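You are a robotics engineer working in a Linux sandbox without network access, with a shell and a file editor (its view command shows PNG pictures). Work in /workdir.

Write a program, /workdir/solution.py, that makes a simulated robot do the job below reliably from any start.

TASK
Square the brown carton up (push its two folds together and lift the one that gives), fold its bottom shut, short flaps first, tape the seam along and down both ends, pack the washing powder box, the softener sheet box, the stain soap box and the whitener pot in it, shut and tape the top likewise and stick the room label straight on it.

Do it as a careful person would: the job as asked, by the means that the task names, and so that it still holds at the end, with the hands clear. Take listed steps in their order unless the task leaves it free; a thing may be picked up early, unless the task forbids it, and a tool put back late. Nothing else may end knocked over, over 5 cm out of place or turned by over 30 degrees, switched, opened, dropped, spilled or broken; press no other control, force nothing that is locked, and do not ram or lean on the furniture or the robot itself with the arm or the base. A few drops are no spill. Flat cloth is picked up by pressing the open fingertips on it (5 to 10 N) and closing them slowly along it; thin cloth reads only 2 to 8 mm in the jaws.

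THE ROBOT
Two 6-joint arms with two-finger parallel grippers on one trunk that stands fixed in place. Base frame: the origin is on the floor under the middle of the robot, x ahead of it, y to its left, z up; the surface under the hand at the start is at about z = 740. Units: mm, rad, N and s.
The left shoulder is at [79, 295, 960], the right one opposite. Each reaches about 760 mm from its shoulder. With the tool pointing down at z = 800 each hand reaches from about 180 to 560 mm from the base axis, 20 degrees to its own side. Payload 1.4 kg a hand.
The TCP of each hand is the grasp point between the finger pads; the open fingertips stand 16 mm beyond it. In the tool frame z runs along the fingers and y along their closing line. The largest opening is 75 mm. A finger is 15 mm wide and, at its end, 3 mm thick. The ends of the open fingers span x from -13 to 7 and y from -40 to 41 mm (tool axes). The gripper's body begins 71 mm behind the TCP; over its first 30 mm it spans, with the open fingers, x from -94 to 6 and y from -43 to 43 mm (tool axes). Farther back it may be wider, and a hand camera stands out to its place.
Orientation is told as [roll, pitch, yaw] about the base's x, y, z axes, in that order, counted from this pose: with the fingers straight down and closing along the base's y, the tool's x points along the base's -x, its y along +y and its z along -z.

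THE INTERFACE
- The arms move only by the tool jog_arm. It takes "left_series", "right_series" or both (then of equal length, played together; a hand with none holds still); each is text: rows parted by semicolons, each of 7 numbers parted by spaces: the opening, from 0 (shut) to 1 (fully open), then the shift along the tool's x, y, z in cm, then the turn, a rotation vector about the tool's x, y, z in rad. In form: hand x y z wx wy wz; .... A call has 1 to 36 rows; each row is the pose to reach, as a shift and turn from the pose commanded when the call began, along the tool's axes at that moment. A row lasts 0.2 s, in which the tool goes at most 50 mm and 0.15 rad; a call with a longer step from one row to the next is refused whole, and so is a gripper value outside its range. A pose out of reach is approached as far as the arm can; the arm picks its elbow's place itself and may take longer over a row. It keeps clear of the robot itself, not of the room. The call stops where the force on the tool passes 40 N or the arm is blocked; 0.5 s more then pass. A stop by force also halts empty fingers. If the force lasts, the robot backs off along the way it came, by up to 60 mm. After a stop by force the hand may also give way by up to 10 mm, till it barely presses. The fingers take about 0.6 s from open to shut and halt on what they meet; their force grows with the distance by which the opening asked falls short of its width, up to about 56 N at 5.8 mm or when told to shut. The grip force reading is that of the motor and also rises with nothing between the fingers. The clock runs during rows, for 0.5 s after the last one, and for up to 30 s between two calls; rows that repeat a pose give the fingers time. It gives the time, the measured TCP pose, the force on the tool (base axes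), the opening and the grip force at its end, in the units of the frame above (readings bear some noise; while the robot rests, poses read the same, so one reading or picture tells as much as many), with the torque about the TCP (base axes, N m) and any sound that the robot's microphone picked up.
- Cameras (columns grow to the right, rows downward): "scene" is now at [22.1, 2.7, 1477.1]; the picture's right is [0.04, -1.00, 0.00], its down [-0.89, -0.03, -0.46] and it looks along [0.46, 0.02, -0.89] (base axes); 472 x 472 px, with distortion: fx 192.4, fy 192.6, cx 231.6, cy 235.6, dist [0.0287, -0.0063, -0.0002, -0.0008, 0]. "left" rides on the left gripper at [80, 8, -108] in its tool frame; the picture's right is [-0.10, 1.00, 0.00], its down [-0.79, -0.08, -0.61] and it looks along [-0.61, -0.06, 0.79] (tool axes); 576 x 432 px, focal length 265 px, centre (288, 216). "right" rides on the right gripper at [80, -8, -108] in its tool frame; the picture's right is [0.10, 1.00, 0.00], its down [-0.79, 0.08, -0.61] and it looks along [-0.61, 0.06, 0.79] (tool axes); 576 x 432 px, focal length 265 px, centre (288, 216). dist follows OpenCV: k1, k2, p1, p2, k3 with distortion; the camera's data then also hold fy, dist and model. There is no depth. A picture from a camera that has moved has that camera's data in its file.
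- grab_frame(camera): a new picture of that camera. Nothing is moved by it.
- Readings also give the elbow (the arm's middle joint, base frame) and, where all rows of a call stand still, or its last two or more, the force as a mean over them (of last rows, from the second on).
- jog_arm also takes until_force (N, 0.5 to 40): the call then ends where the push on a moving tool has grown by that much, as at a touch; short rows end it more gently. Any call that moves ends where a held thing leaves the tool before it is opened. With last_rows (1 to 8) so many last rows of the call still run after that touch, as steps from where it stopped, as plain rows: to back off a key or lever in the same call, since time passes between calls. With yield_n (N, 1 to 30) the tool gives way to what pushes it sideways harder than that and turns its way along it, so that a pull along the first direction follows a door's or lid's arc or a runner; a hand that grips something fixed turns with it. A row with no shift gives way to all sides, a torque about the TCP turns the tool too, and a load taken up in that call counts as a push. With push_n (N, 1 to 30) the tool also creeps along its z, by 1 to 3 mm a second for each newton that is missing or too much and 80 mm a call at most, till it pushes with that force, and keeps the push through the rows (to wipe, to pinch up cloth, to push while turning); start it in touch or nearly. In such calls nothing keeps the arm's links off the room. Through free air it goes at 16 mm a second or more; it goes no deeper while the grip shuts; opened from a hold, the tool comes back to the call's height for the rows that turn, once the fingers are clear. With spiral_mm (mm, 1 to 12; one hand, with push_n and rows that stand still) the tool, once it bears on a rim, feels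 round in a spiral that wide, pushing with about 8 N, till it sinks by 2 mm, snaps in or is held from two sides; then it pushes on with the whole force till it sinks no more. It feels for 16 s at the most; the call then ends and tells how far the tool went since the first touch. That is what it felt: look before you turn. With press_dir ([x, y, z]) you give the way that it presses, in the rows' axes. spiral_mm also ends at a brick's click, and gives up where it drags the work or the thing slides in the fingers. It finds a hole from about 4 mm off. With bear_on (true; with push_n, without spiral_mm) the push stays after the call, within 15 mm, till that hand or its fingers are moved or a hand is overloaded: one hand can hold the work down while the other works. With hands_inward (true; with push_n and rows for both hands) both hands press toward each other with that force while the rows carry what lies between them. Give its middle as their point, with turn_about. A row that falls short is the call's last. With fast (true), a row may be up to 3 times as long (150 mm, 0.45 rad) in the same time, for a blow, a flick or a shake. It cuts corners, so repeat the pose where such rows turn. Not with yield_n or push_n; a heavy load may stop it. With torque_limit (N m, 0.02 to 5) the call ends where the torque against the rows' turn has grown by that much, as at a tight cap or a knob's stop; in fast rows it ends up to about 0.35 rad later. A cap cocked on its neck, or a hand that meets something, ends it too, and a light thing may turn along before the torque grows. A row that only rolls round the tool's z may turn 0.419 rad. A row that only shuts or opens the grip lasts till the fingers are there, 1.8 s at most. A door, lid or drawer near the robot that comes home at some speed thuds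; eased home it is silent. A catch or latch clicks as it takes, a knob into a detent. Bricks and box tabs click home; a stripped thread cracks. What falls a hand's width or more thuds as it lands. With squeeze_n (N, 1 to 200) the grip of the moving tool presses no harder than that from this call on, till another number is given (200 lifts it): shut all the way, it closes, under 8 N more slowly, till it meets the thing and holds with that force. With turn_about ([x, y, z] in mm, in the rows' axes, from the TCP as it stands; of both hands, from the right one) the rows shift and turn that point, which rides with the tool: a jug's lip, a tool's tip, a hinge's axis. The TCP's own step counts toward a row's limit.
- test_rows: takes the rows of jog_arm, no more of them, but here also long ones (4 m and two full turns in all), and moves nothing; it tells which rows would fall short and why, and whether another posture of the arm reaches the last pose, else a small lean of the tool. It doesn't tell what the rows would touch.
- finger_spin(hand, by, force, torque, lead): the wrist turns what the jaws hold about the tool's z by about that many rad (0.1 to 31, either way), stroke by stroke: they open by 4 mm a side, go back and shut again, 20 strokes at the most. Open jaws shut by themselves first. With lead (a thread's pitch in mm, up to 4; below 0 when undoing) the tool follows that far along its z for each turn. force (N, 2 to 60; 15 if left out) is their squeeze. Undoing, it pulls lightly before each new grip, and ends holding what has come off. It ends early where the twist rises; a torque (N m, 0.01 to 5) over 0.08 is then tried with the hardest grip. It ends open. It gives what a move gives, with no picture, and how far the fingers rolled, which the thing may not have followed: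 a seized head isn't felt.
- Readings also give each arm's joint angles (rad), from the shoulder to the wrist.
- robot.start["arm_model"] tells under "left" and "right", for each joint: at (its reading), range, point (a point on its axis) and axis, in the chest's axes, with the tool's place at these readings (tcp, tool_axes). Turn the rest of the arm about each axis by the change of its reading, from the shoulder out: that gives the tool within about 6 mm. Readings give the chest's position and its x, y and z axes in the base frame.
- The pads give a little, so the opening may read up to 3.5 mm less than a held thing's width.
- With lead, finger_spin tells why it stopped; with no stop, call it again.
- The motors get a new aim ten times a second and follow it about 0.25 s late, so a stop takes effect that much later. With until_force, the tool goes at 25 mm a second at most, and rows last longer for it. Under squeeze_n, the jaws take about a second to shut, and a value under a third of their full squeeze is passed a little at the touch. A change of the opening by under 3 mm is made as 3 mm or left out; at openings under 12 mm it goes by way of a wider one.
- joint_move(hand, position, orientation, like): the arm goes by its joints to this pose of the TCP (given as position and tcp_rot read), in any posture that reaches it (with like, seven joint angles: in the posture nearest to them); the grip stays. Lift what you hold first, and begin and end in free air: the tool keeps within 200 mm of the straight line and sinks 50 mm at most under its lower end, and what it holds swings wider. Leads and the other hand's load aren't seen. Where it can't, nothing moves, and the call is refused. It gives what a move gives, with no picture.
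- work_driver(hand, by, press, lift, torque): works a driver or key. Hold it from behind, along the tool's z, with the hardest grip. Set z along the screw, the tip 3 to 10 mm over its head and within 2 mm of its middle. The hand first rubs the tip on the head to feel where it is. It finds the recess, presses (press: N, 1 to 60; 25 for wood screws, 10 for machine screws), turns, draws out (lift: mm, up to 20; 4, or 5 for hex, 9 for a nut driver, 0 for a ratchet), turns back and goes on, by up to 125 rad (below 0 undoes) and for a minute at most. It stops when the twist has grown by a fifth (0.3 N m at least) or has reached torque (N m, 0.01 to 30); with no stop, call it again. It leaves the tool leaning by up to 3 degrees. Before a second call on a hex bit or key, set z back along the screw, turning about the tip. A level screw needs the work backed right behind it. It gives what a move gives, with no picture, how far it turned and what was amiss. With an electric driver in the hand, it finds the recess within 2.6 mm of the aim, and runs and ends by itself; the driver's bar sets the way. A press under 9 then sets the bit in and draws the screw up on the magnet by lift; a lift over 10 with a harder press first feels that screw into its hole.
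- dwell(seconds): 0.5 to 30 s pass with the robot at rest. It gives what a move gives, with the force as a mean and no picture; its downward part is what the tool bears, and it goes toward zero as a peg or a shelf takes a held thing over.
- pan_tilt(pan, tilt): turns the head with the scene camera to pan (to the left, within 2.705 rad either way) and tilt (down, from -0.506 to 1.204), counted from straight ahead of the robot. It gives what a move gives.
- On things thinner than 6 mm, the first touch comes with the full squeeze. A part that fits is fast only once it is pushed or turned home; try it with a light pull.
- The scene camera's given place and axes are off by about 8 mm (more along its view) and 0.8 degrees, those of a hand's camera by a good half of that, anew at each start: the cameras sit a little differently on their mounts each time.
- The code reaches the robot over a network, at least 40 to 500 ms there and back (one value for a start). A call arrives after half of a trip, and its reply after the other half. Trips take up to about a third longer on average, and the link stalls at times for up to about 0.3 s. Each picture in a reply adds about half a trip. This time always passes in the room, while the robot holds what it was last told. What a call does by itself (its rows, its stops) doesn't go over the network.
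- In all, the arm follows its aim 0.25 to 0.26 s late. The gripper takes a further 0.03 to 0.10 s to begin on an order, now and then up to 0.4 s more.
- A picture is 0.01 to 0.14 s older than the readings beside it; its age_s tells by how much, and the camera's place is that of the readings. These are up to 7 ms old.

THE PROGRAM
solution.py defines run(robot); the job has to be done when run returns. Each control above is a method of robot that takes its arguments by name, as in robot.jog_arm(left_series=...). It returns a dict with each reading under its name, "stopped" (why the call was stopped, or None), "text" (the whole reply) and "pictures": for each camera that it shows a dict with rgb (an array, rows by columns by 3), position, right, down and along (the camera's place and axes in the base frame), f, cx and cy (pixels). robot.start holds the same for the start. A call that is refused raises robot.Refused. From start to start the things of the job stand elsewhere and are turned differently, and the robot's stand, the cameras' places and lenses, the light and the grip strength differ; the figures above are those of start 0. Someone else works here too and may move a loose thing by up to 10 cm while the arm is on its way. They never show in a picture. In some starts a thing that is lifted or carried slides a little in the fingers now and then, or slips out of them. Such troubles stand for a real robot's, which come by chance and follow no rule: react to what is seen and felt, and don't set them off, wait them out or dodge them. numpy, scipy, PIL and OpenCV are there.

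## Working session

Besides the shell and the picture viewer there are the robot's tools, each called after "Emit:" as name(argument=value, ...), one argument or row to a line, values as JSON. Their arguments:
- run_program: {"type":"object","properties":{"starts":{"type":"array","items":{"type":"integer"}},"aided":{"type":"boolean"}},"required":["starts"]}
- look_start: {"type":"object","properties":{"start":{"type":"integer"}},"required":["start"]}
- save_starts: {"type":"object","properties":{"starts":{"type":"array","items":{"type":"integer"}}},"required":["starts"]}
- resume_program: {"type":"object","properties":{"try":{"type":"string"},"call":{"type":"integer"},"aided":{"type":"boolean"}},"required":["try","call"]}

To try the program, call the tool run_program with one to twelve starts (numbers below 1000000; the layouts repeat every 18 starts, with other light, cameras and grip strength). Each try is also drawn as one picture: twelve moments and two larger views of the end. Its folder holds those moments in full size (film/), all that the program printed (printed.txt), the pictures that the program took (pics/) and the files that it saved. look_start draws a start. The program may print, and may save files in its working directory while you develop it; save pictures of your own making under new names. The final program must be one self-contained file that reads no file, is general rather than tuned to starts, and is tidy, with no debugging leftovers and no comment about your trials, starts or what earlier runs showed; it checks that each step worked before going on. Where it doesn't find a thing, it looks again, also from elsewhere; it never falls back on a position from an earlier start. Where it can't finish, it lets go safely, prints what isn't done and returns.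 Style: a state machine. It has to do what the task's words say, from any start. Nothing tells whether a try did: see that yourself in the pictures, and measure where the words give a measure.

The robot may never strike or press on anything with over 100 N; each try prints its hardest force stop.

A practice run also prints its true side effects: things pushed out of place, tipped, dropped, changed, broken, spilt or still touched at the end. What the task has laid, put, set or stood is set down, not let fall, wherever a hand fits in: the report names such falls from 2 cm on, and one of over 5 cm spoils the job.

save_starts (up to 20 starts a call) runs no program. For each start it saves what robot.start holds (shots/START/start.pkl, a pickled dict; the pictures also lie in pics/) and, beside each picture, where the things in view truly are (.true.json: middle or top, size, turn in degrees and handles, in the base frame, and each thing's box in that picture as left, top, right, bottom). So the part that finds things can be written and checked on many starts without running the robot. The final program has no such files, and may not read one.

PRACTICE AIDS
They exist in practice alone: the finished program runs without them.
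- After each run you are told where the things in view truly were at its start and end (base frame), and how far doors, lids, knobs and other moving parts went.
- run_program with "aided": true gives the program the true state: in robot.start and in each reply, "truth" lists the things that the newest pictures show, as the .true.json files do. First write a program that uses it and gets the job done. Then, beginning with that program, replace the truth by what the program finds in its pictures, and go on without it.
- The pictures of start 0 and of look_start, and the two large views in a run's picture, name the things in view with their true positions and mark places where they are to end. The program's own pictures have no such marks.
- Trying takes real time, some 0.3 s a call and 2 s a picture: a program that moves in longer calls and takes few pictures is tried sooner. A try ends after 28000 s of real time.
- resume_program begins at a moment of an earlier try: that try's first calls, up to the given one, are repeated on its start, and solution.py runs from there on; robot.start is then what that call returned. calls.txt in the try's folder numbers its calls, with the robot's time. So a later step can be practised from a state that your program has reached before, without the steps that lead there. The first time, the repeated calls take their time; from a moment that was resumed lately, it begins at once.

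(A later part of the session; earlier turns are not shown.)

```bash
cd /workdir && cat src/e_tape.py
```

```text
    # ------------------------------------------------------------ the tape gun

    def see_gun(self, views, guess, spread):
        fit = fit_outlines(lambda x: gun_scene(views, lying_gun(*x)), guess, spread,
                           (5, 3, 3) if views[0].from_above else (30, 20, 12, 8, 5, 3))
        return fit.x if fit.good(0.2, 18) else None

    def spot_gun(self, view):
        """Where the gun lies on its side in a picture: x, y and yaw, or None."""
        guesses = []
        for points in view.patches(ORANGE, GUN_LEVEL + 24, 3000)[:3]:
            hub = (points.min(0) + points.max(0)) / 2
            guesses += [np.r_[(hub - rz(yaw) @ HUB)[:2] + (x, y), yaw]
                        for x, y, yaw in grid((-20, 0, 20), (-20, 0, 20), range(-180, 180, 10))]
        if not guesses:
            return None
        return self.see_gun([view], best_overlap(lambda x: gun_scene([view], lying_gun(*x))[:1], guesses), (15, 15, 8))

    def find_gun(self):
        self.park('right')
        return self.search('tape gun', self.spot_gun, self.right, ((380, -400), (480, -300), (330, -280)))

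    def grip_gun(self, place, grip):
        """Close the right hand on the gun's handle; gives where the gun lies."""
        rig = self.rig
        above = lying_gun(*place).carry(grip).shifted(75 * UP, gap=OPEN)
        rig.travel(self.blocks(), right=above)
        place = self.see_gun([rig.snap('right')], place, (15, 15, 6))
        if place is None:
            raise Trouble('the tape gun is not where it was')
        aim = replace(lying_gun(*place).carry(grip), gap=60)
        rig.move(pace=25, hold=0, right=aim.shifted(25 * UP))
        rig.follow(2, right=[aim])
        rig.move(rows=4, right=replace(self.right.aim, gap=PINCH))
        if not 18 < self.right.width < 27:
            raise Trouble('the right hand missed the handle')
        return place

    def let_go_of_gun(self):
        self.right.carry()
        self.hold = None
        aim = replace(self.right.now(), gap=60)
        self.rig.move(rows=3, hold=0, right=aim)
        self.rig.move(pace=25, right=aim.shifted(100 * UP))

    def drag_gun(self, place, goal):
        """Slide and turn the gun on the table."""
        place = self.grip_gun(place, DRAG_GRIP)
        if self.gun_home is None:
            self.gun_home = place
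        grip = lying_gun(*place).inverse().carry(replace(self.right.now(), gap=PINCH))
        way = [lying_gun(*(place + (goal - place) * t)).carry(grip) for t in np.linspace(0, 1, 9)[1:]]
        self.rig.move(pace=20, hold=0, right=way)
        self.rig.follow(2, right=way[-1:])
        self.let_go_of_gun()

    def see_hold(self, lifted=True):
        """Find how the gun sits in the right hand: how deep while it lies flat, how it has turned when lifted."""
        view, hand = self.rig.snap('right'), self.right.now()
        before = self.hold if lifted else WORK_GRIP.inverse()

        def slid(x):
            turn = from_rotvec(np.radians(x[3:]))
            return before.carry(Aim(HANDLE - turn @ HANDLE + x[:3], turn))

        fit = fit_outlines(lambda x: gun_scene([view], hand.carry(slid(x))), np.zeros(6),
                           (4, 1, 0.7, 1, 2.5, 2) if lifted else (10, 1, 6, 1, 0.4, 2), (45, 30, 20, 12, 8, 5, 3))
        if not fit.good(0.3, 15):
            raise Trouble('the gun sits badly in the hand')
        self.hold = hold = slid(fit.x)
        self.right.carry(hold.p + GUN_POINTS @ hold.R.T, GUN_WEIGHT, hold.at(20 * EX), hold.at(ROLLER))

    def off_feeder(self, place, overhang=0):
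        """How far the gun, lying at a place, is from the label's feeder."""
        if self.label is None:
            return 100
        gun = lying_gun(*place)
        return feeder_block(lying_label(*self.label), overhang).distance(gun.p + GUN_POINTS @ gun.R.T).min()

    def lifting_room(self, place):
        return min(self.off_feeder(place, 30) - 10,
                   self.right.room(lying_gun(*place).carry(WORK_GRIP), self.rig.fixed))

    def rest_for_gun(self, home):
        """A place to which the gun can be slid, turned so that the wrist can roll it round the carton."""
        wish = np.clip(home[:2], (330, -470), (390, -430))

        def turned(x, y, more):
            return vec(x, y, heading(vec(x - 80, y + 245)) + 85 + more)

        def cost(option):
            place = turned(*option)
            way = min(self.off_feeder(home + (place - home) * t) for t in (0.1, 0.2, 0.35, 0.5, 0.7))
            lacks = vec(min(25, self.off_feeder(home)) - way, 32 - self.lifting_room(place),
                        22 - self.right.room(lying_gun(*place).carry(DRAG_GRIP), self.rig.fixed))
            return norm(place[:2] - wish) + abs(option[2]) + 8 * np.maximum(lacks, 0).sum()

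        return turned(*min(grid(range(270, 400, 20), range(-510, -360, 20), (-12, 0, 12)), key=cost))

    def slide_gun_aside(self):
        """Make room for opening the carton."""
        place = self.find_gun()
        if self.gun_home is None:
            self.gun_rest = self.rest_for_gun(place)
        self.drag_gun(place, self.gun_rest)
        return self.survey

    def take_gun(self):
        """Pick up the gun, after sliding it to where that can be done."""
        rig = self.rig
        place = self.find_gun()
        if self.lifting_room(place) < 20:
            self.drag_gun(place, self.gun_rest)
            place = self.gun_rest
        self.grip_gun(place, WORK_GRIP)
        self.see_hold(lifted=False)
        rig.move(pace=20, right=self.right.aim.shifted(110 * UP))
        self.check_gun()
        return self.tape_far_end

    def check_gun(self):
        if self.right.width < 15:
            raise Trouble('the gun slipped out of the hand')

    def lay_gun_down(self):
        rig = self.rig
        aim = replace(lying_gun(*self.gun_rest).carry(self.hold.inverse()), gap=PINCH)
        rig.travel(self.blocks(), right=aim.shifted(100 * UP))
        rig.move(pace=20, hold=0, right=aim.shifted(20 * UP))
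        rig.move(rows=4, right=replace(aim, load=np.r_[-5 * UP, 0, 0, 0]))
        self.let_go_of_gun()
        return self.return_gun if self.packed else self.tip_over

    def return_gun(self):
        """Slide the gun back to its place, or as near to it as the feeder and the robot leave room."""
        def cost(by):
            place = self.gun_home + by
            lacks = vec(24 - self.off_feeder(place),
                        22 - self.right.room(lying_gun(*place).carry(DRAG_GRIP), self.rig.fixed))
            return norm(by) + 4 * np.maximum(lacks, 0).sum()

        self.drag_gun(self.find_gun(), self.gun_home + min(grid(range(-18, 19, 6), (-8, 0, 8), (-8, 0, 8)), key=cost))
        return self.take_label

    # ------------------------------------------------------------ taping

    def roller_at(self, place, push=np.zeros(3), tilt=None):
        """The gun with its roller's axis at a place given from the middle of the seam."""
        carton, (x, _, z) = self.carton, place
        if tilt is None:
            tilt = np.interp(x, (-124, -100, 50, 110, 124), (36, 39, 70, 76, 82)) + max(0, -z) / 10 * (x > 0)
        R, push = carton.R @ ry(tilt) @ rx(90), carton.R @ push
        lever = R @ (ROLLER - HANDLE)
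        self.give = np.cross(np.cross(lever, push), lever) / 1000 / GRIP_STIFFNESS
        return put(carton.at(*(place + LID * UP + self.roller_shift)) + self.give, R @ self.hold.R.T, PINCH, push,
                   self.hold.at(ROLLER))

    def roller_now(self):
        place = self.right.now().at(self.hold.at(ROLLER)) - self.give
        return (place - self.carton.centre) @ self.carton.R - LID * UP - self.roller_shift

    def steer(self, place, push=np.zeros(3), tilt=None, rows=2):
        """One step with the gun, while the left hand takes up its push along the seam."""
        beside, rips = dict(left=self.brace(-0.8 * push[0])) if self.brace else {}, self.rig.heard['rip']
        self.rig.track(rows, True, beside, right=self.roller_at(place, push, tilt))
        self.check_gun()
        now = self.roller_now()
        if self.rig.heard['rip'] > rips:
            self.laid = now
        return now

    def hover(self, *places):
        """Take the roller through the air."""
        for place in places:
            now = self.steer(vec(*place))
        for _ in range(2):
            if norm(now - places[-1]) > 5:
                now = self.steer(vec(*places[-1]))

    def press_on(self, place, inward):
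        self.steer(place, 2.5 * inward)
        self.laid = self.steer(place, TAPE_PRESS * inward, rows=3)
        return self.laid

    def ease(self, back):
        """Take the load off the roller where it is."""
        self.right.extra = np.zeros(3)
        return self.steer(self.roller_now() + 3 * back, rows=5)

    def roll(self, end, inward):
        """Roll tape on up to the end. It is heard as it goes down; where it is not, the roller is off the seam."""
        way, sidesteps = np.cross(EY, inward), [10, -20, 30, -40]
        left = (end - self.roller_now()) @ way
        for _ in range(40):
            left = max(0, left - (22 if left > 45 else 11))
            now = self.steer(end - left * way, TAPE_PRESS * inward + 1.2 * way)
            if self.rig.heard.pop('snap', 0) and min(now[2], self.laid[2]) > -45:
                raise Trouble('the tape tore')
            if (now - end) @ inward > 25:
                return now
            if (now - self.laid) @ way > 29:
                if not sidesteps:
                    raise Trouble('the tape does not stick')
                left = (end - self.laid) @ way
                self.ease(-way)
                self.roller_shift[1] += sidesteps.pop(0)
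                self.hover(end - left * way - 7 * inward)
                self.press_on(end - left * way, inward)
            elif (now - end) @ way > -4:
                return now
        raise Trouble('the roller does not get on')

    def sight_past_gun(self):
        view, gun = self.rig.snap('scene'), self.right.now().carry(self.hold)
        view.hide([gun.p + GUN_POINTS @ gun.R.T], 3)
        carton, fit = self.see_carton([view], self.carton, (8, 2, 1, 0.01))
        if fit.good(0.4):
            self.carton = carton

    def astride(self, z, gap=38, down=0, ahead=0):
        """The left fingers on both long flaps at the near end. Low down, the camera has to clear the robot."""
        carton = self.carton
        x, turn, dip = (-68, 35, 58) if self.packed else (-78, 0, 52)
        return put(carton.at(x, 0, LID + z), pointing(carton.yaw - turn, dip), gap / cos(turn),
                   carton.R @ vec(ahead, 0, -down))

    def behind(self, z, down=0, ahead=0):
        """The left fingers on the seam at the far end."""
        carton = self.carton
        return put(carton.at(70, 0, LID + z), pointing(carton.yaw - 75, 50), CLOSED, carton.R @ vec(ahead, 0, -down))

    def tape_far_end(self):
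        """Hold the long flaps shut and roll tape up the far end."""
        rig, self.roller_shift = self.rig, np.zeros(3)
        rig.travel(self.blocks(), right=self.roller_at(vec(70, 0, 75)))
        self.see_hold()
        rig.travel(self.blocks(), left=self.astride(80, 60))
        rig.follow(1, left=[self.astride(*station) for station in ((45, 60), (30, 56, 4), (15, 44, 9), (0, 38, 15))],
                   pressing=True)
        self.carton = replace(self.carton, upper=(90, 90, 90, 90))
        rig.move(hold=0, right=[self.roller_at(vec(END + 24, 0, 30), tilt=74), self.roller_at(vec(END + 24, 0, -20))])
        depth = 48 if self.packed else 54
        self.hover((END + 18, 0, 4 - depth), (END + 10, 0, 4 - depth))
        rig.heard.clear()
        self.brace = lambda ahead: self.astride(0, 38, 15, ahead)
        self.press_on(vec(END, 0, -depth), -EX)
        self.roller_shift[0] += np.clip(self.roll(vec(END, 0, -13), -EX)[0] - END, -15, 15)
        self.ease(-UP)
        self.brace = None
        return self.tape_seam

    def tape_seam(self):
        """Roll the tape along the seam, while the left hand changes over to behind the gun."""
        rig = self.rig
        self.hover((END + 5, 0, 2), (END, 0, 18), (100, 0, 19))
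        self.roller_shift[2] += np.clip(self.press_on(vec(100, 0, 12), -UP)[2] - 12, -15, 15)
        self.roll(vec(78 if self.packed else 50, 0, 12), -UP)
        rig.move(rows=3, left=[self.astride(0), self.astride(35)])
        rig.move(left=self.astride(45).shifted(190 * EY))
        self.stand_back('left')
        self.roller_shift[2] += self.roll(vec(-66, 0, 12), -UP)[2] - 12
        self.sight_past_gun()
        rig.travel(self.blocks(), left=self.behind(50))
        rig.follow(1, left=[self.behind(15), self.behind(0, 15)], pressing=True)
        now = self.roll(vec(-98, 0, 12), -UP)
        self.roller_shift[2] += np.clip(now[2] - 12, -6, 6)
        return self.tape_near_end

    def tape_near_end(self):
        """Roll the tape down the near end, and tip the gun forward to cut it."""
        rig = self.rig
        if self.ease(EX)[2] > 0:
            self.hover((-END + 8, 0, 18), (-END - 8, 0, 8), (-END - 9, 0, -28))
        else:
            self.hover((-END - 9, 0, -28))
        self.brace = lambda ahead: self.behind(0, 15, ahead)
        self.press_on(vec(-END, 0, -30), EX)
        self.roll(vec(-END, 0, -38), EX)
        for z, tilt in ((-46, 36), (-54, 36), (-54, 39), *((-54, tilt) for tilt in range(44, 75, 5))):
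            self.steer(vec(-END, 0, z), TAPE_PRESS * EX, tilt)
            if rig.heard['snap']:
                break
        self.right.extra = np.zeros(3)
        self.steer(vec(-END - 3, 0, -50), tilt=tilt, rows=4)
        self.brace = None
        rig.move(hold=0, right=[self.roller_at(vec(-END - 18, 0, -40), tilt=60),
                                self.roller_at(vec(-END - 18, 0, 45), tilt=65)])
        rig.move(left=[self.behind(0), self.behind(60)])
        self.stand_back('left')
        if not rig.heard['snap']:
            raise Trouble('the tape was not cut')
        self.finish('taping its top' if self.packed else 'taping its bottom')
        return self.lay_gun_down
```

```bash
cd /workdir && cat src/f_turn.py src/g_pack.py src/h_label.py
```

```text
    # ------------------------------------------------------------ turning the carton over

    def look_at_carton(self, skew=0.01):
        view = self.rig.snap('scene')
        carton, fit = self.see_carton([view], self.carton, (20, 20, 10, 0.01 if self.packed else skew),
                                      grid((-30, 0, 30), (-30, 0, 30), (-12, 0, 12), [0]))
        if not fit.good(0.35):
            raise Trouble('the carton is not as it should be')
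        self.carton = carton
        return view

    def clamp(self, place, yaw, out=0, force=0):
        """The shut fingers of both hands on the long walls. They only hold there if they are nearly level."""
        aims = {}
        for name, arm in self.rig.arms.items():
            side = rz(yaw) @ EY * arm.side
            R = rz(yaw) @ ry(-60) @ frame(vec(0, -arm.side * cos(24), -sin(24)), UP) @ rz(10 * arm.side)
            aims[name] = put(place + side * (SHORT / 2 + 6 + out), R, CLOSED, -force * side)
        return aims

    def tip_over(self):
        """Lift the carton's near end between both hands, and roll it over its far flap onto its far end."""
        rig = self.rig
        self.park('right')
        self.look_at_carton()
        axle, yaw = vec(-55, 0, -2), self.carton.yaw
        start, edge = self.carton.at(*axle), vec(LONG / 2 + CARD, 0, TABLE - STANDING)
        goal = vec(430, self.spot[1], TABLE + edge[0])
        foot = goal + ry(90) @ edge

        def rolled(angle, lift):
            return self.clamp(foot + ry(angle) @ (axle - edge) + lift * UP, -3, 0, CLAMP_FORCE)

        rig.travel(self.blocks(), **self.clamp(start + 70 * UP, yaw, 60))
        rig.move(hold=0, **self.clamp(start, yaw, 30))
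        rig.follow(1, **{name: [aim] for name, aim in self.clamp(start, yaw, 10).items()})
        for aims in (*(self.clamp(start + rise * UP, yaw, 0, CLAMP_FORCE) for rise in (0, 30, 60, 80, 100)),
                     rolled(58, 14), rolled(50, 6), *(rolled(angle, -5) for angle in (54, 63, 72, 81, 90))):
            rig.track(rows=4, pressing=True, **aims)
        end = foot + ry(90) @ (axle - edge)
        rig.move(rows=4, hold=0, **self.clamp(end, -3, 5))
        rig.move(rows=3, hold=0, **self.clamp(end + 10 * UP, -3, 70))
        self.carton = Carton(goal, rz(-3) @ ry(-90), lower=(90, 90, 90, 90))
        self.stand_back()
        view = self.look_at_carton()
        mouth, top = (self.carton.centre + grid(*axes) @ self.carton.R.T
                      for axes in (((65, 80), (-40, 0, 40), [HEIGHT / 2 + FLAP]), ([LONG / 2], (-50, 50), (0, 50, 100))))
        if view.light(mouth) > 0.6 * view.light(top):
            raise Trouble('the carton did not turn over')
        return self.turn_upright

    def turn_upright(self):
        """Take the carton by its upper flap and set it down on its taped bottom."""
        rig, tube = self.rig, self.carton
        self.take_upper_flap(tube)
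        place = self.free_place(vec(420, -20), (10, 40), [(-140, -115, 125, 115)])
        upright = replace(tube, centre=vec(*place, TABLE + LID), R=rz(-15))
        self.swing_up(tube, replace(upright, centre=upright.centre + 35 * UP))
        rig.move(pace=15, right=self.flap_pinch(upright, PINCH))
        self.carton = upright
        self.look_at_carton()
        return self.bend_near_flap_out

    def bend_near_flap_out(self):
        """Bend the near flap outward, so that the hand's camera has room over the carton."""
        rig = self.rig
        rig.travel(self.blocks(), left=self.over_flap(NEAR, 35, 105, CLOSED, -8))
        rig.move(left=self.over_flap(NEAR, 30, 56, CLOSED, -8), hold=0)
        way = [self.over_flap(NEAR, inward, up, CLOSED, -8, 6, -force) for inward, up, force in
               ((8, 56, 0), (-10, 55, 2), (-26, 49, 3), (-39, 39, 4), (-49, 24, 4), (-54, 6, 4), (-54, -12, 4))]
        self.work_against(self.right, way, repeats=1)
        rig.wait(3)
        rig.move(pace=25, left=[self.over_flap(NEAR, -45, 35, CLOSED, -8), self.over_flap(NEAR, -20, 105, CLOSED, -8)])
        self.carton = replace(self.carton, upper=(-55, 0, 0, 0))
        self.let_go_of_flap()
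        self.park('right')
        self.look_into_carton()
        if self.carton.upper[NEAR] > -35:
            raise Trouble('the near flap sprang back')
        return self.pick_good

    # ------------------------------------------------------------ packing

    def look_into_carton(self):
        """Find the open carton as the left hand sees it."""
        rig = self.rig
        rig.travel(self.blocks(), left=rig.looking(self.left, self.carton.at(-30, 0, 50), tool(0, -15, -25), 330))
        views = [rig.snap('left'), rig.snap('scene')]
        carton, fit = self.see_carton(views, self.carton, (15, 15, 6, 0.01),
                                      grid((-30, 0, 30), (-30, 0, 30), (-10, 0, 10), [0]), [NEAR])
        if not fit.good(0.3):
            raise Trouble('the open carton is not as it should be')
        self.carton = carton
        return views

    def see_good(self, view, good):
        """Where a good lies in a picture: x, y and yaw, or None."""
        def scene(x):
            pose = good.lying(*x)
            return [(view, placed([good.top()], pose.p, pose.R), (PRINTED, good.colour))]

        length, width, height = good.size
        for points in view.patches(good.colour, TABLE + height, 0.06 * length * width)[:3]:
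            guess = np.r_[points.mean(0)[:2], 0]
            for step, turns in ((12, range(-90, 90, 15)), (3, (-8, -4, 0, 4, 8))):
                shifts = np.arange(-3, 4) * step
                guess = best_overlap(scene, guess + grid(shifts, shifts, [0] if good.round else turns))
            fit = fit_outlines(scene, guess, (8, 8, 6), (3, 3) if view.from_above else (10, 6, 4, 3))
            if fit.good(0.4, 6):
                return fit.x
        return None

    def find_good(self, good):
        """Find a good, and note where the others that are left lie."""
        def see(view):
            self.places.update({other: self.see_good(view, other) for other in GOODS[len(self.packed):]
                                if self.places.get(other) is None})
            return self.places[good]

        self.park('left')
        self.places.clear()
        self.search(good.name, see, self.left, ((380, 330), (560, 300), (420, 120)))

    def grip_for(self, good, place):
        """The hold across a good that the arm reaches and that leans most nearly as it must in the carton."""
        blocks = self.rig.fixed + [TABLE_TOP, self.carton.bulk()]
        others = []
        for other, spot in self.places.items():
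            if other not in (good, *self.packed) and spot is not None:
                pose = other.lying(*spot)
                others.append(Block(pose.p, pose.R, vec(*other.size) / 2))
        tips = good.lying(*place).at(UP * (good.size[2] / 2 - (22 if good.round else 16)))
        options = []
        for turn, lean, roll in grid(range(0, 360, 20 if good.round else 180), range(-47, 24, 5), (0, -8, 8, -16, 16)):
            Y = rz(place[2] + turn)
            aim = put(tips + Y @ EX * (good.size[0] - good.size[1]) / 5, Y @ tool(roll, lean),
                      min(OPEN, good.size[1] + 22))
            options.append((abs(lean - PACK_LEAN) + 2 * abs(roll) + abs(wrap(place[2] + turn + 20)) / 30, aim))
        options.sort(key=lambda option: option[0])
        for berth in (24, 13):
            for _, aim in options:
                if (self.left.room(aim, blocks) > 4 and self.left.room(aim.shifted(25 * UP), blocks + others) > 4
                        and self.left.room(aim.shifted(70 * UP), blocks + others) > 10
                        and PLATFORM.distance(np.vstack(self.left.hand_parts(aim))).min() > berth):
                    return aim
        raise Trouble(f'the {good.name} is out of reach')

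    def pick_good(self):
        """Take the next good from where it lies."""
        rig, good = self.rig, GOODS[len(self.packed)]
        if self.places.get(good) is None:
            self.find_good(good)
        for _ in range(3):
            guess = self.places[good]
            aim = self.grip_for(good, guess)
            looks = [aim.shifted(rise * UP + aim.R @ vec(back, 0, -25), gap=OPEN)
                     for rise, back in ((70, 22), (85, 10), (100, 0))]
            rig.travel(self.blocks(), left=max(looks, key=lambda look: min(20, self.left.room(look, rig.fixed))))
            place = self.places[good] = self.see_good(rig.snap('left'), good)
            if place is None:
                raise Trouble(f'the {good.name} is not where it was')
            if norm(place[:2] - guess[:2]) < 25 and abs(wrap(place[2] - guess[2], 180)) < 20:
                break
        aim = self.grip_for(good, place)
        rig.move(pace=25, hold=0, left=aim.shifted(35 * UP))
        rig.follow(2, left=[aim.shifted(25 * UP), aim])
        rig.grip(self.left, GOODS_SQUEEZE)
        hand, pose = self.left.now(), good.lying(*place)
        ahead = np.cross(hand.R[:, 1], UP)
        self.good_hold = hold = hand.inverse().carry(Aim(pose.p, frame(np.cross(ahead, hand.R[:, 1]), ahead)))
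        hold.p[1] = 0
        self.left.carry(hold.p + good.corners() @ hold.R.T, 1.0, hold.p)
        self.places[good] = None
        self.check_holding(good)
        rig.move(pace=20, left=self.left.aim.shifted(70 * UP))
        self.check_holding(good)
        return self.stow_good

    def check_holding(self, good):
        if abs(self.left.width - good.size[1] + 1) > 6:
            raise Trouble(f'the {good.name} is not in the hand')

    def stow_good(self):
        """Put the good into the carton: two lie side by side out of the far flap's way, and two on them."""
        rig, good, hold = self.rig, GOODS[len(self.packed)], self.good_hold
        carton, (aside, under) = self.carton, good.seat
        lean = np.clip(np.degrees(np.arcsin(hold.R[0, 2])), -12 - under / 6, -7)

        def over(rise, gap=PINCH, press=0):
            high = ramp(rise + under, 90, 225)
            R = carton.R @ rx(np.sign(aside) * 12) @ tool(0, lean + (-30 - lean) * high)
            foot = carton.at(-14 - 23 * high, aside * (1 - 0.6 * ramp(rise, 45, 100)),
                             under + rise - FLOOR)
            depth = (R @ hold.p)[2] - (self.left.carried @ R.T)[:, 2].min()
            return put(foot + depth * UP, R, gap, -press * UP, hold.p)

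        rig.travel(self.blocks(), left=over(225 - under))
        self.check_holding(good)
        rig.move(pace=25, hold=0, left=[over(160 - under), over(100)])
        rig.follow(1, left=[over(70), over(45)])
        rig.follow(left=[over(22, press=0.5), over(8, press=1), over(0, press=3)], rows=3, pressing=True)
        self.check_holding(good)
        way_out = [over(rise, good.size[1] + 9) for rise in (0, 45, 100, 160 - under, 225 - under)]
        self.left.carry()
        self.packed.append(good)
        rig.move(rows=3, left=replace(self.left.now(), gap=way_out[0].gap))
        rig.move(pace=25, hold=0, left=way_out[1:])
        self.look_into_carton()
        if len(self.packed) < len(GOODS):
            return self.pick_good
        self.finish('packing the four goods')
        return self.shut_top

    def shut_top(self):
        """Take hold of the far flap again."""
        rig, self.pinched_at = self.rig, 10
        rig.settings = dict(squeeze_n=200)
        self.stand_back('left')
        rig.travel([LOW_THINGS] + self.carton.panels(), right=self.flap_pinch(self.carton, 60, 85, 8))
        rig.move(pace=20, hold=0, right=self.flap_pinch(self.carton, 60, 30, 8))
        rig.follow(1, right=[self.flap_pinch(self.carton, 60, 0, 8)])
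        self.pinch_flap(self.right)
        self.look_into_carton()
        return self.fold_short_top_flaps

    def fold_short_top_flaps(self):
        """The goods leave no room to crease the near flap, which therefore springs back part of the way."""
        self.fold_near_flap(FOLD_FROM_OUTSIDE + NEAR_HOLDING, [])
        self.fold_far_flap()
        self.leave_short_flaps(58)
        return self.fold_long_top_flaps

    def over_left_wall(self, up, gap, force=0):
        """The left fingers on both sides of the left long flap, so that the inner one comes onto the near flap."""
        carton = self.carton
        return put(carton.flap_point(LEFT, 0, up, -62), carton.R @ tool(0, -8), gap, -force * UP)

    def fold_long_top_flaps(self):
        """Fold the long flaps one by one. The other hand keeps what is folded down and the carton in its place."""
        rig, along = self.rig, -35
        way = self.on_long_flap('right', LONG_FOLD, along)
        rig.travel([LOW_THINGS] + self.carton.panels(), left=self.over_left_wall(100, 64), right=way.pop(0))
        rig.move(pace=25, hold=0, left=self.over_left_wall(50, 64))
        rig.follow(1, left=[self.over_left_wall(up, 64, force) for up, force in ((30, 0), (12, 3), (-5, 4))])
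        self.pinch_flap(self.left)
        self.work_against(self.left, way, patience=1)
        self.work_against(self.left, self.on_long_flap('right', ((45, 4, 10), (42, 4, 16)), along), pressing=True)
        free = replace(self.left.now(), gap=45)
        rig.move(rows=3, hold=0, left=free)
        rig.move(pace=25, hold=0, left=free.shifted(105 * UP))
        self.carton = replace(self.carton, upper=(90, 90, 90, 0))
        way = self.on_long_flap('left', LONG_FOLD, along)
        rig.travel([LOW_THINGS] + self.carton.panels(), left=way.pop(0))
        self.work_against(self.right, way, patience=1, repeats=1)
        return self.leave_long_flaps(along)

    # ------------------------------------------------------------ the label

    @staticmethod
    def see_label(view):
        """The label on its feeder in a picture from above: x, y and yaw, or None."""
        places = grid(range(350, 820, 7), range(-640, -100, 7), [LABEL_LEVEL])
        likeness = {yaw: label_likeness(view, places, yaw) for yaw in range(-42, 43, 7)}
        yaw = max(likeness, key=lambda turn: likeness[turn].max())
        guess = np.r_[places[likeness[yaw].argmax(), :2], yaw]
        fit = fit_outlines(lambda x: label_scene([view], lying_label(*x)), guess, (6, 6, 5),
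                           (8, 5, 3, 3, 3)[2 * view.from_above:])
        return fit.x if likeness[yaw].max() > 0.12 and fit.good(0.5, 6) else None

    @staticmethod
    def label_grip(label, x, z, gap=PINCH, dip=25):
        """The right fingertips at a place in the label's frame, one over the other and pointing along it."""
        return put(label.at(vec(x, 0, z)), label.R @ pointing(0, dip, -90), gap)

    def take_label(self):
        """Pinch the end of the label that overhangs the feeder, and lift the label off."""
        rig = self.rig
        self.park('right')
        self.look_at_carton()
        place = self.search('label', self.see_label, self.right, ((520, -380), (600, -300)))
        rig.travel(self.blocks(), right=self.label_grip(lying_label(*place), -75, 75, 50))
        view = rig.snap('right')
        fit = fit_outlines(lambda x: label_scene([view], lying_label(*x)), np.r_[place, 0], (12, 12, 3, 8),
                           (25, 16, 10, 6, 4, 3))
        if not fit.good(0.5, 15):
            raise Trouble('the label is not where it was')
        label = lying_label(*fit.x)
        rig.move(pace=20, hold=0, right=self.label_grip(label, -80, 10, 50))
        rig.follow(1, right=[self.label_grip(label, x, 0, 50) for x in (-70, -55, -41)])
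        rig.grip(self.right)
        rig.move(pace=12, right=[self.label_grip(label, -38, 30), self.label_grip(label, -50, 85)])
        if rig.snap('right').light(label.p + grid((20, 35), (-30, -20), [0]) @ label.R.T) > 0.9:
            raise Trouble('the label is still on the feeder')
        hanging = grid([0], (-38, 38), [0]), grid([80], (-38, 38), [-70])
        self.right.carry(np.vstack(hanging) @ pointing(0, 25, -90) + TIP)
        rig.travel(self.blocks(), right=self.right.aim.shifted(vec(460 - self.right.aim.p[0], 0, 40)))
        return self.stick_label

    def label_spot(self):
        """Where the label belongs: along the seam, on the left half of the top."""
        return Aim(self.carton.at(0, 30, LID - 4), self.carton.R)

    def stick_label(self):
        """Lay the label on the carton from its free end on, and hold it there while the right hand lets go."""
        rig, spot = self.rig, self.label_spot()

        def holding(z, force=0):
            return put(spot.at(vec(22, 0, z)), spot.R @ pointing(-85, 50), CLOSED, -force * UP)

        rig.travel(self.blocks(), right=self.label_grip(spot, -15, 105, dip=30))
        self.right.carry()
        rig.follow(1, right=[self.label_grip(spot, -15, 85, dip=30)])
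        rig.follow(right=[self.label_grip(spot, x, z, dip=30) for x, z in
                          ((-15, 72), (-18, 60), (-26, 46), (-34, 32), (-40, 18), (-43, 6))], rows=3)
        rig.travel(self.blocks(), left=holding(50))
        rig.follow(left=[holding(15), holding(0, 8)], pressing=True)
        rig.move(rows=4, right=self.label_grip(spot, -43, 10, 14, 30))
        rig.move(pace=10, right=self.label_grip(spot, -80, 16, 14, 30))
        rig.move(left=holding(50), hold=0)
        self.stand_back('left')
        rig.move(right=self.label_grip(spot, -85, 90, 14, 30), hold=0)
        self.park('right')
        return self.press_label

    def see_stuck_label(self):
        """The label on the carton as seen from above, and by how much it is askew."""
        view, spot = self.rig.snap('scene'), self.label_spot()

        def lying(x):
            return spot.carry(Aim(vec(x[0], x[1], 0), rz(x[2])))

        def scene(x):
            return label_scene([view], lying(x))

        guess = best_overlap(scene, grid(range(-50, 51, 10), range(-50, 31, 10), range(-40, 41, 8)))
        fit = fit_outlines(scene, guess, (8, 8, 6), (3, 3, 3))
        if not fit.good(0.4, 6):
            raise Trouble('the label is not on the carton')
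        return lying(fit.x), fit.x[2]

    def press_label(self):
        """Press the label down from its middle to both ends."""
        rig = self.rig
        label, _ = self.see_stuck_label()
        carton = self.carton

        def dab(x, z, force=0):
            return put(label.at(vec(x, 0, z)), carton.R @ tool(0, -18), 44, -force * UP)

        rig.travel(self.blocks(), left=dab(0, 60))
        for x in (0, 22, 44, -22, -44):
            rig.follow(left=[dab(x, 22)])
            rig.follow(left=[dab(x, 0, 6)], rows=3, pressing=True)
            rig.move(left=dab(x, 22), hold=0)
        rig.move(left=dab(x, 70), hold=0)
        self.park()
        self.look_at_carton()
        if abs(self.see_stuck_label()[1]) < 10:
            self.finish('sticking the label on straight')
        return None
```

```bash
cd /workdir && cat dev/lg2.py | head -60; F=lBf,rBf,lw,fBf python dev/lg2.py 126_start18 160 195
```

```text
"""lg2.py RUN FROM TO: log lines by call number, without flap angles unless F=1"""
import sys,re,glob,os
f=glob.glob('/workdir/runs/*%s/log.txt'%sys.argv[1])[-1]; a,b=int(sys.argv[2]),int(sys.argv[3]); n=0
for l in open(f).read().split('\n'):
    m=re.match(r'(?:== |  # )?(\d+)',l)
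    if m: n=int(m.group(1))
    if not a<=n<=b or "['taken']" in l: continue
    keep=os.environ.get('F','')
    l=re.sub(r' (\w[Bt]f|lw)=-?\d+',lambda m:m.group(0) if m.group(1) in keep.split(',') else '',l)
    l=re.sub(r' t(89|90|91)\b','',l)
    if l.startswith('  #'): l='     '+l.split('[',1)[1].replace("'",'')[:-1]
    print(re.sub(r' r\d+ ',' ',re.sub(r'^(\d+) \w+:\d+',r'\1',l)).replace('mid','')[:200])
160 r[510,-9,955] e[6,0,1] w3 F5 l[297,9,872] e[-3,-3,-5] w75 F6 (388,-33,864) y-177 lw=87 rBf=116
161 r[510,-10,954] e[6,0,0] w3 F2 l[289,8,861] e[-8,-3,-4] w75 F7 (387,-33,864) y-178 lw=87 rBf=131
162 r[508,-11,954] e[4,-1,0] w3 F5 l[298,6,868] e[-4,-4,0] w56 F3 (385,-34,864) y-177 lw=87 rBf=125
163 r[506,-10,954] e[2,0,1] w3 F3 l[295,6,868] e[-2,-4,0] w38 F4 (383,-34,864) y-177 lw=86 rBf=137
     stopped in row 2 (left hand): the held thing left the tool; the commanded pose is now the measured one
165 r[505,-8,954] e[1,1,0] w3 F3 l[288,11,865] e[-2,0,-5] w24 F5 (382,-31,864) y-178 lw=87 rBf=154
166 r[505,-9,953] e[1,1,0] w3 F2 l[288,13,866] e[-2,3,-8] w24 F6 (381,-31,865) y-178 lw=87 rBf=154
167 l[286,13,865] e[-2,1,-1] w24 F9 r[504,-8,955] e[-1,1,1] w3 F8 (380,-30,864) y-178 lw=87 rBf=154
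168 r[502,-8,952] e[-2,0,-3] w30 F10 (380,-30,864) y-178 lBf=-2 lw=87 rBf=154
169 r[510,-70,993] e[6,0,-5] w30 F3 (380,-30,864) y-178 lBf=-2 lw=87 rBf=154
170 r[531,-7,980] e[-3,4,5] w1 F12 (380,-30,864) y-178 lBf=-2 lw=87 rBf=154
171 l[285,12,865] e[-2,0,-1] w24 F7 r[517,-9,967] e[2,0,-6] w1 F13 (378,-30,865) y-178 lw=86 rBf=154
172 l[285,13,865] e[-1,1,0] w24 F4 r[489,-7,971] e[-2,4,-5] w1 F12 (376,-28,869) y-178 lBf=15 lw=84 rBf=154
173 l[285,12,865] e[-2,0,0] w24 F5 r[475,-12,967] e[1,3,-5] w1 F14 (375,-31,869) y-179 lBf=24 lw=84 rBf=154
174 l[285,12,865] e[-2,0,0] w24 F5 r[465,-20,958] e[3,-1,-7] w1 F14 (374,-35,869) y179 lBf=38 lw=85 rBf=154
175 l[284,13,865] e[-3,0,-1] w24 F4 r[458,-26,952] e[8,1,-5] w1 F13 (372,-40,869) y177 lBf=47 lw=86 rBf=154
176 l[285,13,865] e[-2,1,0] w24 F2 r[451,-43,942] e[10,0,-3] w1 F13 (370,-49,868) y172 lBf=58 lw=90 rBf=155
177 l[284,14,865] e[-3,1,0] w24 F8 r[450,-56,936] e[12,2,3] w1 F7 (367,-56,864) y168 lBf=60 lw=91 rBf=156
178 l[283,13,865] e[-3,1,0] w24 F8 r[455,-61,930] e[7,9,6] w25 F7 (365,-58,864) y167 lBf=72 lw=92 rBf=156
179 l[281,13,865] e[-2,0,0] w24 F7 r[481,-72,931] e[4,8,5] w75 F9 (363,-60,864) y166 lBf=77 lw=92 rBf=157
180 l[281,13,865] e[-2,-1,0] w24 F8 r[480,-72,927] e[3,9,10] w75 F16 (363,-60,864) y166 lBf=80 lw=92 rBf=157
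181 l[281,13,865] e[-3,-1,-1] w24 F9 r[483,-72,905] e[2,10,9] w75 F9 (364,-60,864) y166 fBf=-4 lBf=110 lw=92 rBf=158
182 l[281,13,865] e[-2,0,-1] w24 F9 r[487,-70,904] e[1,14,24] w75 F15 (366,-58,864) y167 fBf=-4 lBf=113 lw=92 rBf=158
183 l[282,12,865] e[-1,-1,-1] w24 F10 r[498,-75,883] e[10,11,14] w75 F8 (370,-58,864) y168 fBf=-5 lBf=142 lw=93 rBf=157
184 l[286,9,866] e[3,-4,1] w24 F7 r[493,-74,878] e[10,12,11] w55 F11 (375,-58,864) y170 fBf=-3 lBf=142 lw=94 rBf=155
185 l[284,6,866] e[1,-8,1] w24 F6 r[491,-72,876] e[6,17,9] w40 F8 (378,-59,864) y175 lBf=143 lw=94 rBf=153
186 l[284,8,866] e[1,-6,0] w24 F5 r[497,-81,877] e[10,15,10] w23 F11 (376,-61,864) y173 lBf=161 lw=95 rBf=153
187 l[284,8,866] e[0,-5,1] w24 F6 r[495,-81,877] e[11,13,9] w23 F11 (375,-61,864) y172 lBf=161 lw=95 rBf=153
188 dwell  (374,-61,864) y172 lBf=161 lw=95 rBf=153
189 l[294,2,868] e[3,-2,5] w75 F7 r[489,-80,891] e[-3,-1,4] w75 F11 (388,-61,864) y178 lBf=116 lw=92 rBf=121
190 l[326,-15,1008] e[0,2,-3] w1 F3 r[453,-58,1002] e[-1,0,-9] w2 F9 (386,-59,864) y177 lBf=95 lw=91 rBf=95
191 joint_move  
192 joint_move  
   fit see_carto:1337 [  3.5 -22.   -1.9   2.5] 54 / 86 (386,-59,864) y177 lBf=95 lw=91 rBf=95
   seen [393.7 -59.2 863. ] yaw -2.0 corner 92.2 [90,90,0,0] 
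== 194 fold_long_flaps clock 391
195 l[398,50,969] e[-1,1,-4] w1 F5 r[387,-168,968] e[-1,0,-5] w2 F5 (386,-59,864) y177 lBf=95 lw=91 rBf=95
```

```bash
cd /workdir && cat runs/122_start18/marks.txt | head -20; F=lBf,rBf,lw,fBf,bBf python dev/lg2.py 122_start18 138 152; for s in 19 20 21 22 23 24 26 27 28 32 33; do grep -h "== .* fold_short_flaps" -B3 runs/122_start$s/log.txt | grep -o "lw=[0-9]*" | tail -1; done | tr '\n' ' '
```

```text
get_ready@0 survey@6 calibrate@9 survey@37 place_flat@40 calibrate@49 survey@81 slide_gun_aside@84 survey@99 place_flat@102 open_carton@110 take_tube@134 stand_up@139 square_up@141 fold_short_flaps@151 back_off@185 give_up@193138 r[343,1,965] e[0,-2,-5] w60 F7 (418,-27,853) y81 t93 lw=92
139 r[348,5,981] e[5,2,11] w3 F4 (419,-26,854) y91 t92 lBf=-18 lw=91
== 139 stand_up clock 294
140 l[423,224,987] e[3,3,-4] w66 F8 (419,-25,854) y99 lBf=-18 lw=91
141 r[481,43,986] e[3,-2,-4] w3 F13 (366,-25,890) y-154 t87 lBf=-10 lw=63
== 141 square_up clock 302
   fit see_carto:1335 [-2.1  7.7  1.1  4.6] 44 / 74 (365,-25,890) y-154 t87 lBf=-10 lw=63
   seen [377.9 -27.3 898. ] yaw 1.1 corner 64.6 [0,0,0,0] 
143 r[478,42,985] e[0,-2,-5] w3 F2 (363,-28,890) y-154 t87 lBf=-10 lw=63
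144 l[357,-36,1060] e[1,3,-1] w1 F3 (364,-29,890) y-154 t87 lBf=-10 lw=63
145 l[353,-30,956] e[-3,9,-12] w1 F4 (366,-31,888) y-152 t86 lBf=-11 lw=62
146 l[339,67,979] e[-5,-22,11] w1 F8 r[444,-111,978] e[12,-1,-11] w3 F12 (358,-50,880) y132 t92 fBf=-14 lBf=-10 lw=135
147 dwell  (357,-49,879) y132 t92 fBf=-14 lBf=-10 lw=135
148 l[321,-9,965] e[-1,3,-3] w1 F7 r[491,-9,989] e[-1,-1,0] w3 F14 (368,-30,887) y-180 t88 lBf=-13 lw=89
149 l[318,168,1062] e[2,2,1] w1 F5 (368,-30,887) y-180 t88 lBf=-13 lw=89
150 r[503,-9,954] e[-5,3,-1] w3 F11 (379,-32,864) y-178 lw=88
   fit see_carto:1335 [-12.2   1.   -0.   -0.3] 53 / 83 (379,-32,864) y-178 lw=88
   seen [387.8 -34.  863. ] yaw -0.0 corner 89.7 [0,0,0,0] 
== 151 fold_short_flaps clock 326
152 l[211,11,949] e[0,3,0] w75 F3 (379,-32,864) y-178 lw=88
lw=88 lw=88 lw=88 lw=89 lw=88 lw=88 lw=88 lw=88 lw=88 lw=89 lw=88 
```

```bash
cd /workdir && cat src/a_core.py
```

```text
"""Square, fold, tape, pack, shut, tape and label a carton with two arms.

Lengths are in mm, forces in N, joint angles in rad and all other angles in degrees.
"""
import copy
import itertools
from collections import Counter
from dataclasses import dataclass, field, replace

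import cv2
import numpy as np
from scipy.ndimage import gaussian_filter1d, map_coordinates


class Trouble(Exception):
    """A step did not do what it should."""


# ---------------------------------------------------------------- geometry

def vec(*values):
    return np.array(values, float)


def unit(v):
    return np.asarray(v, float) / np.linalg.norm(v)


def norm(v):
    return float(np.linalg.norm(v))


def ramp(value, start, end):
    """0 up to start, 1 from end on, linear between."""
    return min(1.0, max(0.0, (value - start) / (end - start)))


def wrap(degrees, period=360):
    return (degrees + period / 2) % period - period / 2


def cos(degrees):
    return np.cos(np.radians(degrees))


def sin(degrees):
    return np.sin(np.radians(degrees))


def heading(v):
    return float(np.degrees(np.arctan2(v[1], v[0])))


def rx(a):
    c, s = cos(a), sin(a)
    return np.array([[1, 0, 0], [0, c, -s], [0, s, c]])


def ry(a):
    c, s = cos(a), sin(a)
    return np.array([[c, 0, s], [0, 1, 0], [-s, 0, c]])


def rz(a):
    c, s = cos(a), sin(a)
    return np.array([[c, -s, 0], [s, c, 0], [0, 0, 1]])


def from_rotvec(w):
    return cv2.Rodrigues(np.asarray(w, float))[0]


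def to_rotvec(R):
    return cv2.Rodrigues(np.ascontiguousarray(R))[0].ravel()


def frame(z, x):
    """Axes with the given z and an x as near to the given one as can be."""
    z = unit(z)
    x = unit(x - z * (x @ z))
    return np.column_stack([x, np.cross(z, x), z])


def grid(*axes):
    return np.array(list(itertools.product(*axes)), float)


EX, EY, UP = np.eye(3)
LEVEL = np.eye(3)
DOWN = np.diag([-1.0, 1.0, -1.0])
TABLE = 740.0


def tool(roll=0, pitch=0, yaw=0):
    return rz(yaw) @ ry(pitch) @ rx(roll) @ DOWN


def pointing(azimuth, dip, roll=0):
    """Tool axes with the fingers towards azimuth and dip below level; roll 0 has the camera below."""
    return rz(azimuth) @ ry(dip - 90) @ DOWN @ rz(roll)


# ---------------------------------------------------------------- arms

JOINT_LOW = vec(-2.58, -1.535, 0.035, -1.535, 0.035, -2.059)
JOINT_HIGH = vec(3.019, 2.059, 3.054, 1.535, 3.106, 2.059)
STIFFNESS = vec(80, 80, 80, 11, 11, 11)
FRICTION = vec(7, 17, 18, 18, 17, 19) / 1000
PLAY = vec(3, 1, 0, 0, 2, 2.7) / 1000
UPPER_ARM, FOREARM, FOREARM_RISE, WRIST_DROP = 264, 245, 60, 74
WRIST_TO_TCP = vec(44, 0, 166.3)
TIP = vec(0, 0, 16)
OPEN, CLOSED, PINCH = 75.0, 1.5, 0.0


def finger(gap, side=1):
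    """The end of one finger's pad in the tool frame."""
    return vec(0, side * gap / 2, 16)


def chain(side, q):
    """The joints' places and axes, the TCP and the tool's axes at joint angles q."""
    a = np.degrees(q)
    swing = rz(-side * a[0])
    base = vec(60, 300 * side, 960)
    shoulder = base + 20 * swing[:, 0]
    elbow = shoulder + swing @ ry(a[1]) @ vec(0, 0, UPPER_ARM)
    fore = elbow + swing @ ry(a[1] + a[2] - 90) @ vec(FOREARM, 0, FOREARM_RISE)
    link = swing @ ry(a[1] + a[2] + a[3] - 180)
    wrist = fore - WRIST_DROP * link[:, 2]
    hand = link @ rx(side * (a[4] - 90))
    R = hand @ rz(side * a[5]) @ DOWN
    places = np.array([base, shoulder, elbow, fore, wrist, wrist])
    axes = np.array([-side * UP, swing[:, 1], swing[:, 1], swing[:, 1], side * link[:, 0], side * hand[:, 2]])
    return places, axes, wrist + R @ WRIST_TO_TCP, R


def joints_for(side, p, R):
    """Joint angles for a tool pose, and how far they stay from their limits."""
    wrist = p - R @ WRIST_TO_TCP - vec(60, 300 * side, 960)
    swing = heading(wrist)
    local = rz(-swing) @ R
    tilt = np.arcsin(np.clip(local[1, 2], -1, 1))
    pitch = np.arctan2(-local[0, 2], -local[2, 2])
    rest = (ry(np.degrees(pitch)) @ rx(np.degrees(tilt))).T @ local @ DOWN
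    out = np.hypot(wrist[0], wrist[1]) - 20 + WRIST_DROP * np.sin(pitch)
    up = wrist[2] + WRIST_DROP * np.cos(pitch)
    span, lower = np.hypot(out, up), np.hypot(FOREARM, FOREARM_RISE)
    bend = np.arccos(np.clip((span ** 2 - UPPER_ARM ** 2 - lower ** 2) / (2 * UPPER_ARM * lower), -1, 1))
    shoulder = np.arctan2(out, up) - np.arctan2(lower * np.sin(bend), UPPER_ARM + lower * np.cos(bend))
    elbow = bend - np.arctan2(FOREARM, FOREARM_RISE)
    q = vec(-side * np.radians(swing), shoulder, elbow + np.pi / 2, pitch - shoulder - elbow + np.pi / 2,
            side * tilt + np.pi / 2, side * np.arctan2(rest[1, 0], rest[0, 0]))
    return q, min((q - JOINT_LOW).min(), (JOINT_HIGH - q).min(), (UPPER_ARM + lower - span) / 60)


@dataclass
class Aim:
    """A pose of the TCP, an opening (None keeps it) and the force and torque that the hand exerts."""
    p: np.ndarray
    R: np.ndarray
    gap: float = None
    load: np.ndarray = field(default_factory=lambda: np.zeros(6))

    def at(self, point):
        return self.p + self.R @ point

    def shifted(self, by, **changes):
        return replace(self, p=self.p + by, **changes)

    def slack(self, **changes):
        return replace(self, load=np.zeros(6), **changes)

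    def carry(self, local):
        """A pose that is given in this one's frame."""
        return Aim(self.at(local.p), self.R @ local.R, local.gap)

    def inverse(self):
        return Aim(-self.p @ self.R, self.R.T)

    def towards(self, other, t, gliding=False):
        R = self.R @ from_rotvec(to_rotvec(self.R.T @ other.R) * t)
        gap = self.gap + (other.gap - self.gap) * t if gliding else other.gap
        return Aim(self.p + (other.p - self.p) * t, R, gap, self.load + (other.load - self.load) * t)


def put(place, R, gap=None, force=(0, 0, 0), point=TIP):
    """The aim that has a point of the tool at a place, pushing there with a force."""
    lever = R @ point
    return Aim(place - lever, R, gap, np.r_[force, np.cross(lever / 1000, force)])


class Arm:
    """One arm: its calibration, and the commands that make its soft joints go where they should."""

    def __init__(self, name, side, reading):
        self.name, self.side = name, side
        self.offset, self.mount = np.zeros(6), np.zeros(6)
        self.friction = FRICTION.copy()
        self.way = np.zeros(6)
        self.extra = np.zeros(3)
        self.carry()
        self.read(reading)
        self.start_afresh(self.width)

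    def carry(self, points=np.zeros((0, 3)), weight=0.0, weight_at=np.zeros(3), work_point=TIP):
        """Note what the hand holds, in the tool's frame."""
        self.carried, self.weight, self.weight_at, self.work_point = points, weight, weight_at, work_point

    def read(self, reading):
        self.q = np.delete(reading[self.name + '_joint angles'], 2)
        self.told = vec(*reading[self.name + '_position']), vec(*reading[self.name + '_tcp_rot'])
        self.width = reading[self.name + '_grip_width']
        self.force = vec(*reading[self.name + '_wrist_force'])

    def start_afresh(self, gap):
        """Take the pose that is read as the one that is commanded."""
        self.sent = self.told[0], tool(*np.degrees(self.told[1]))
        self.aim = replace(self.now(), gap=gap)
        self.turned_at = self.q + self.offset

    def now(self):
        _, _, p, R = chain(self.side, self.q + self.offset - PLAY * self.way)
        return Aim(p, R, self.width)

    def staying(self):
        """The aim that keeps the hand where it is, bearing down as it does but pushing no other way."""
        return put(self.now().at(TIP), self.aim.R, self.aim.gap, self.aim.load[2] * UP)

    def command(self, aim):
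        """The pose to ask for so that the hand truly gets to the aim, against load and friction."""
        q = joints_for(self.side, aim.p, aim.R)[0]
        places, axes, _, _ = chain(self.side, q)
        moments = (np.cross(aim.p - places, aim.load[:3]) / 1000 + aim.load[3:]
                   + np.cross(aim.at(self.weight_at) - places, self.weight * UP) / 1000)
        q = q + (axes * moments).sum(1) / STIFFNESS
        gone = q - self.turned_at
        moved = (gone * self.way > 0) | (np.abs(gone) > 0.003)
        self.way = np.where(moved, np.sign(gone), self.way)
        self.turned_at = np.where(moved, q, self.turned_at)
        q = q - self.offset + (0.9 * self.friction + PLAY) * self.way
        return chain(self.side, np.clip(q, JOINT_LOW + 0.005, JOINT_HIGH - 0.005))[2:]

    def camera(self):
        return vec(80, 8 * self.side, -108)

    def hand_parts(self, aim):
        """Convex sets of points that enclose the fingers, the body, the wrist and the camera."""
        half = (self.width if aim.gap is None else aim.gap) / 2
        parts = [FINGER * (1, s, 1) + (0, s * half, 0) for s in (1, -1)]
        parts += [BODY, WRIST, CAMERA_BOX + self.camera()]
        if len(self.carried):
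            parts.append(self.carried)
        return [aim.p + part @ aim.R.T for part in parts]

    def link_balls(self, aim):
        q = joints_for(self.side, aim.p, aim.R)[0]
        places = chain(self.side, q)[0]
        return np.vstack([np.column_stack([np.linspace(places[i], places[i + 1], 7), np.full(7, radius)])
                          for i, radius in ((1, 42), (2, 36), (3, 36))])

    def balls(self, aim):
        """The arm as balls: x, y, z and radius. The part at the shoulder is left out."""
        hand = np.vstack(self.hand_parts(aim))
        return np.vstack([self.link_balls(aim)[3:], np.column_stack([hand, np.zeros(len(hand))])])

    def room(self, aim, blocks):
        """How freely the arm holds an aim: the least of its clearances and joint margins, in mm."""
        balls = self.balls(aim)
        gaps = [(block.distance(balls[:, :3]) - balls[:, 3]).min() for block in blocks]
        return min([150 * joints_for(self.side, aim.p, aim.R)[1]] + gaps)


FINGER = np.array([(x, y, z) for z in (16, 5, -12, -30, -55, -71) for k in [min(1, (16 - z) / 71)]
                   for x in (7, -3 - 27 * k, -13 - 52 * k) for y in (0, 3 + 22 * k)])
BODY = grid((-94, -44, 6), (-43, 0, 43), (-101, -86, -71))
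WRIST = np.array([(-44 + 33 * cos(a), 33 * sin(a), z) for a in range(0, 360, 45) for z in (-120, -145, -170, -195)])
CAMERA_BOX = np.vstack([grid((-15, 15), (-15, 15), (-28, 0)) @ ry(-38).T, [(-25, 0, -10), (-50, 0, -17)]])


@dataclass
class Block:
    """A box that the arms keep away from."""
    centre: np.ndarray
    R: np.ndarray
    half: np.ndarray

    @staticmethod
    def between(low, high):
        low, high = vec(*low), vec(*high)
        return Block((low + high) / 2, LEVEL, (high - low) / 2)

    def distance(self, points):
        d = np.abs((points - self.centre) @ self.R) - self.half
        return np.linalg.norm(np.maximum(d, 0), axis=1) + np.minimum(d.max(1), 0)


PLATFORM = Block.between((-300, -430, 600), (152, 430, 892))
MAST = Block.between((-85, -35, 890), (5, 35, 1600))
TABLE_TOP = Block.between((0, -900, 600), (1200, 900, TABLE))
LOW_THINGS = Block.between((0, -900, 600), (1200, 900, TABLE + 75))


def ball_gap(a, b):
    return (np.linalg.norm(a[:, None, :3] - b[None, :, :3], axis=2) - a[:, None, 3] - b[None, :, 3]).min()
```

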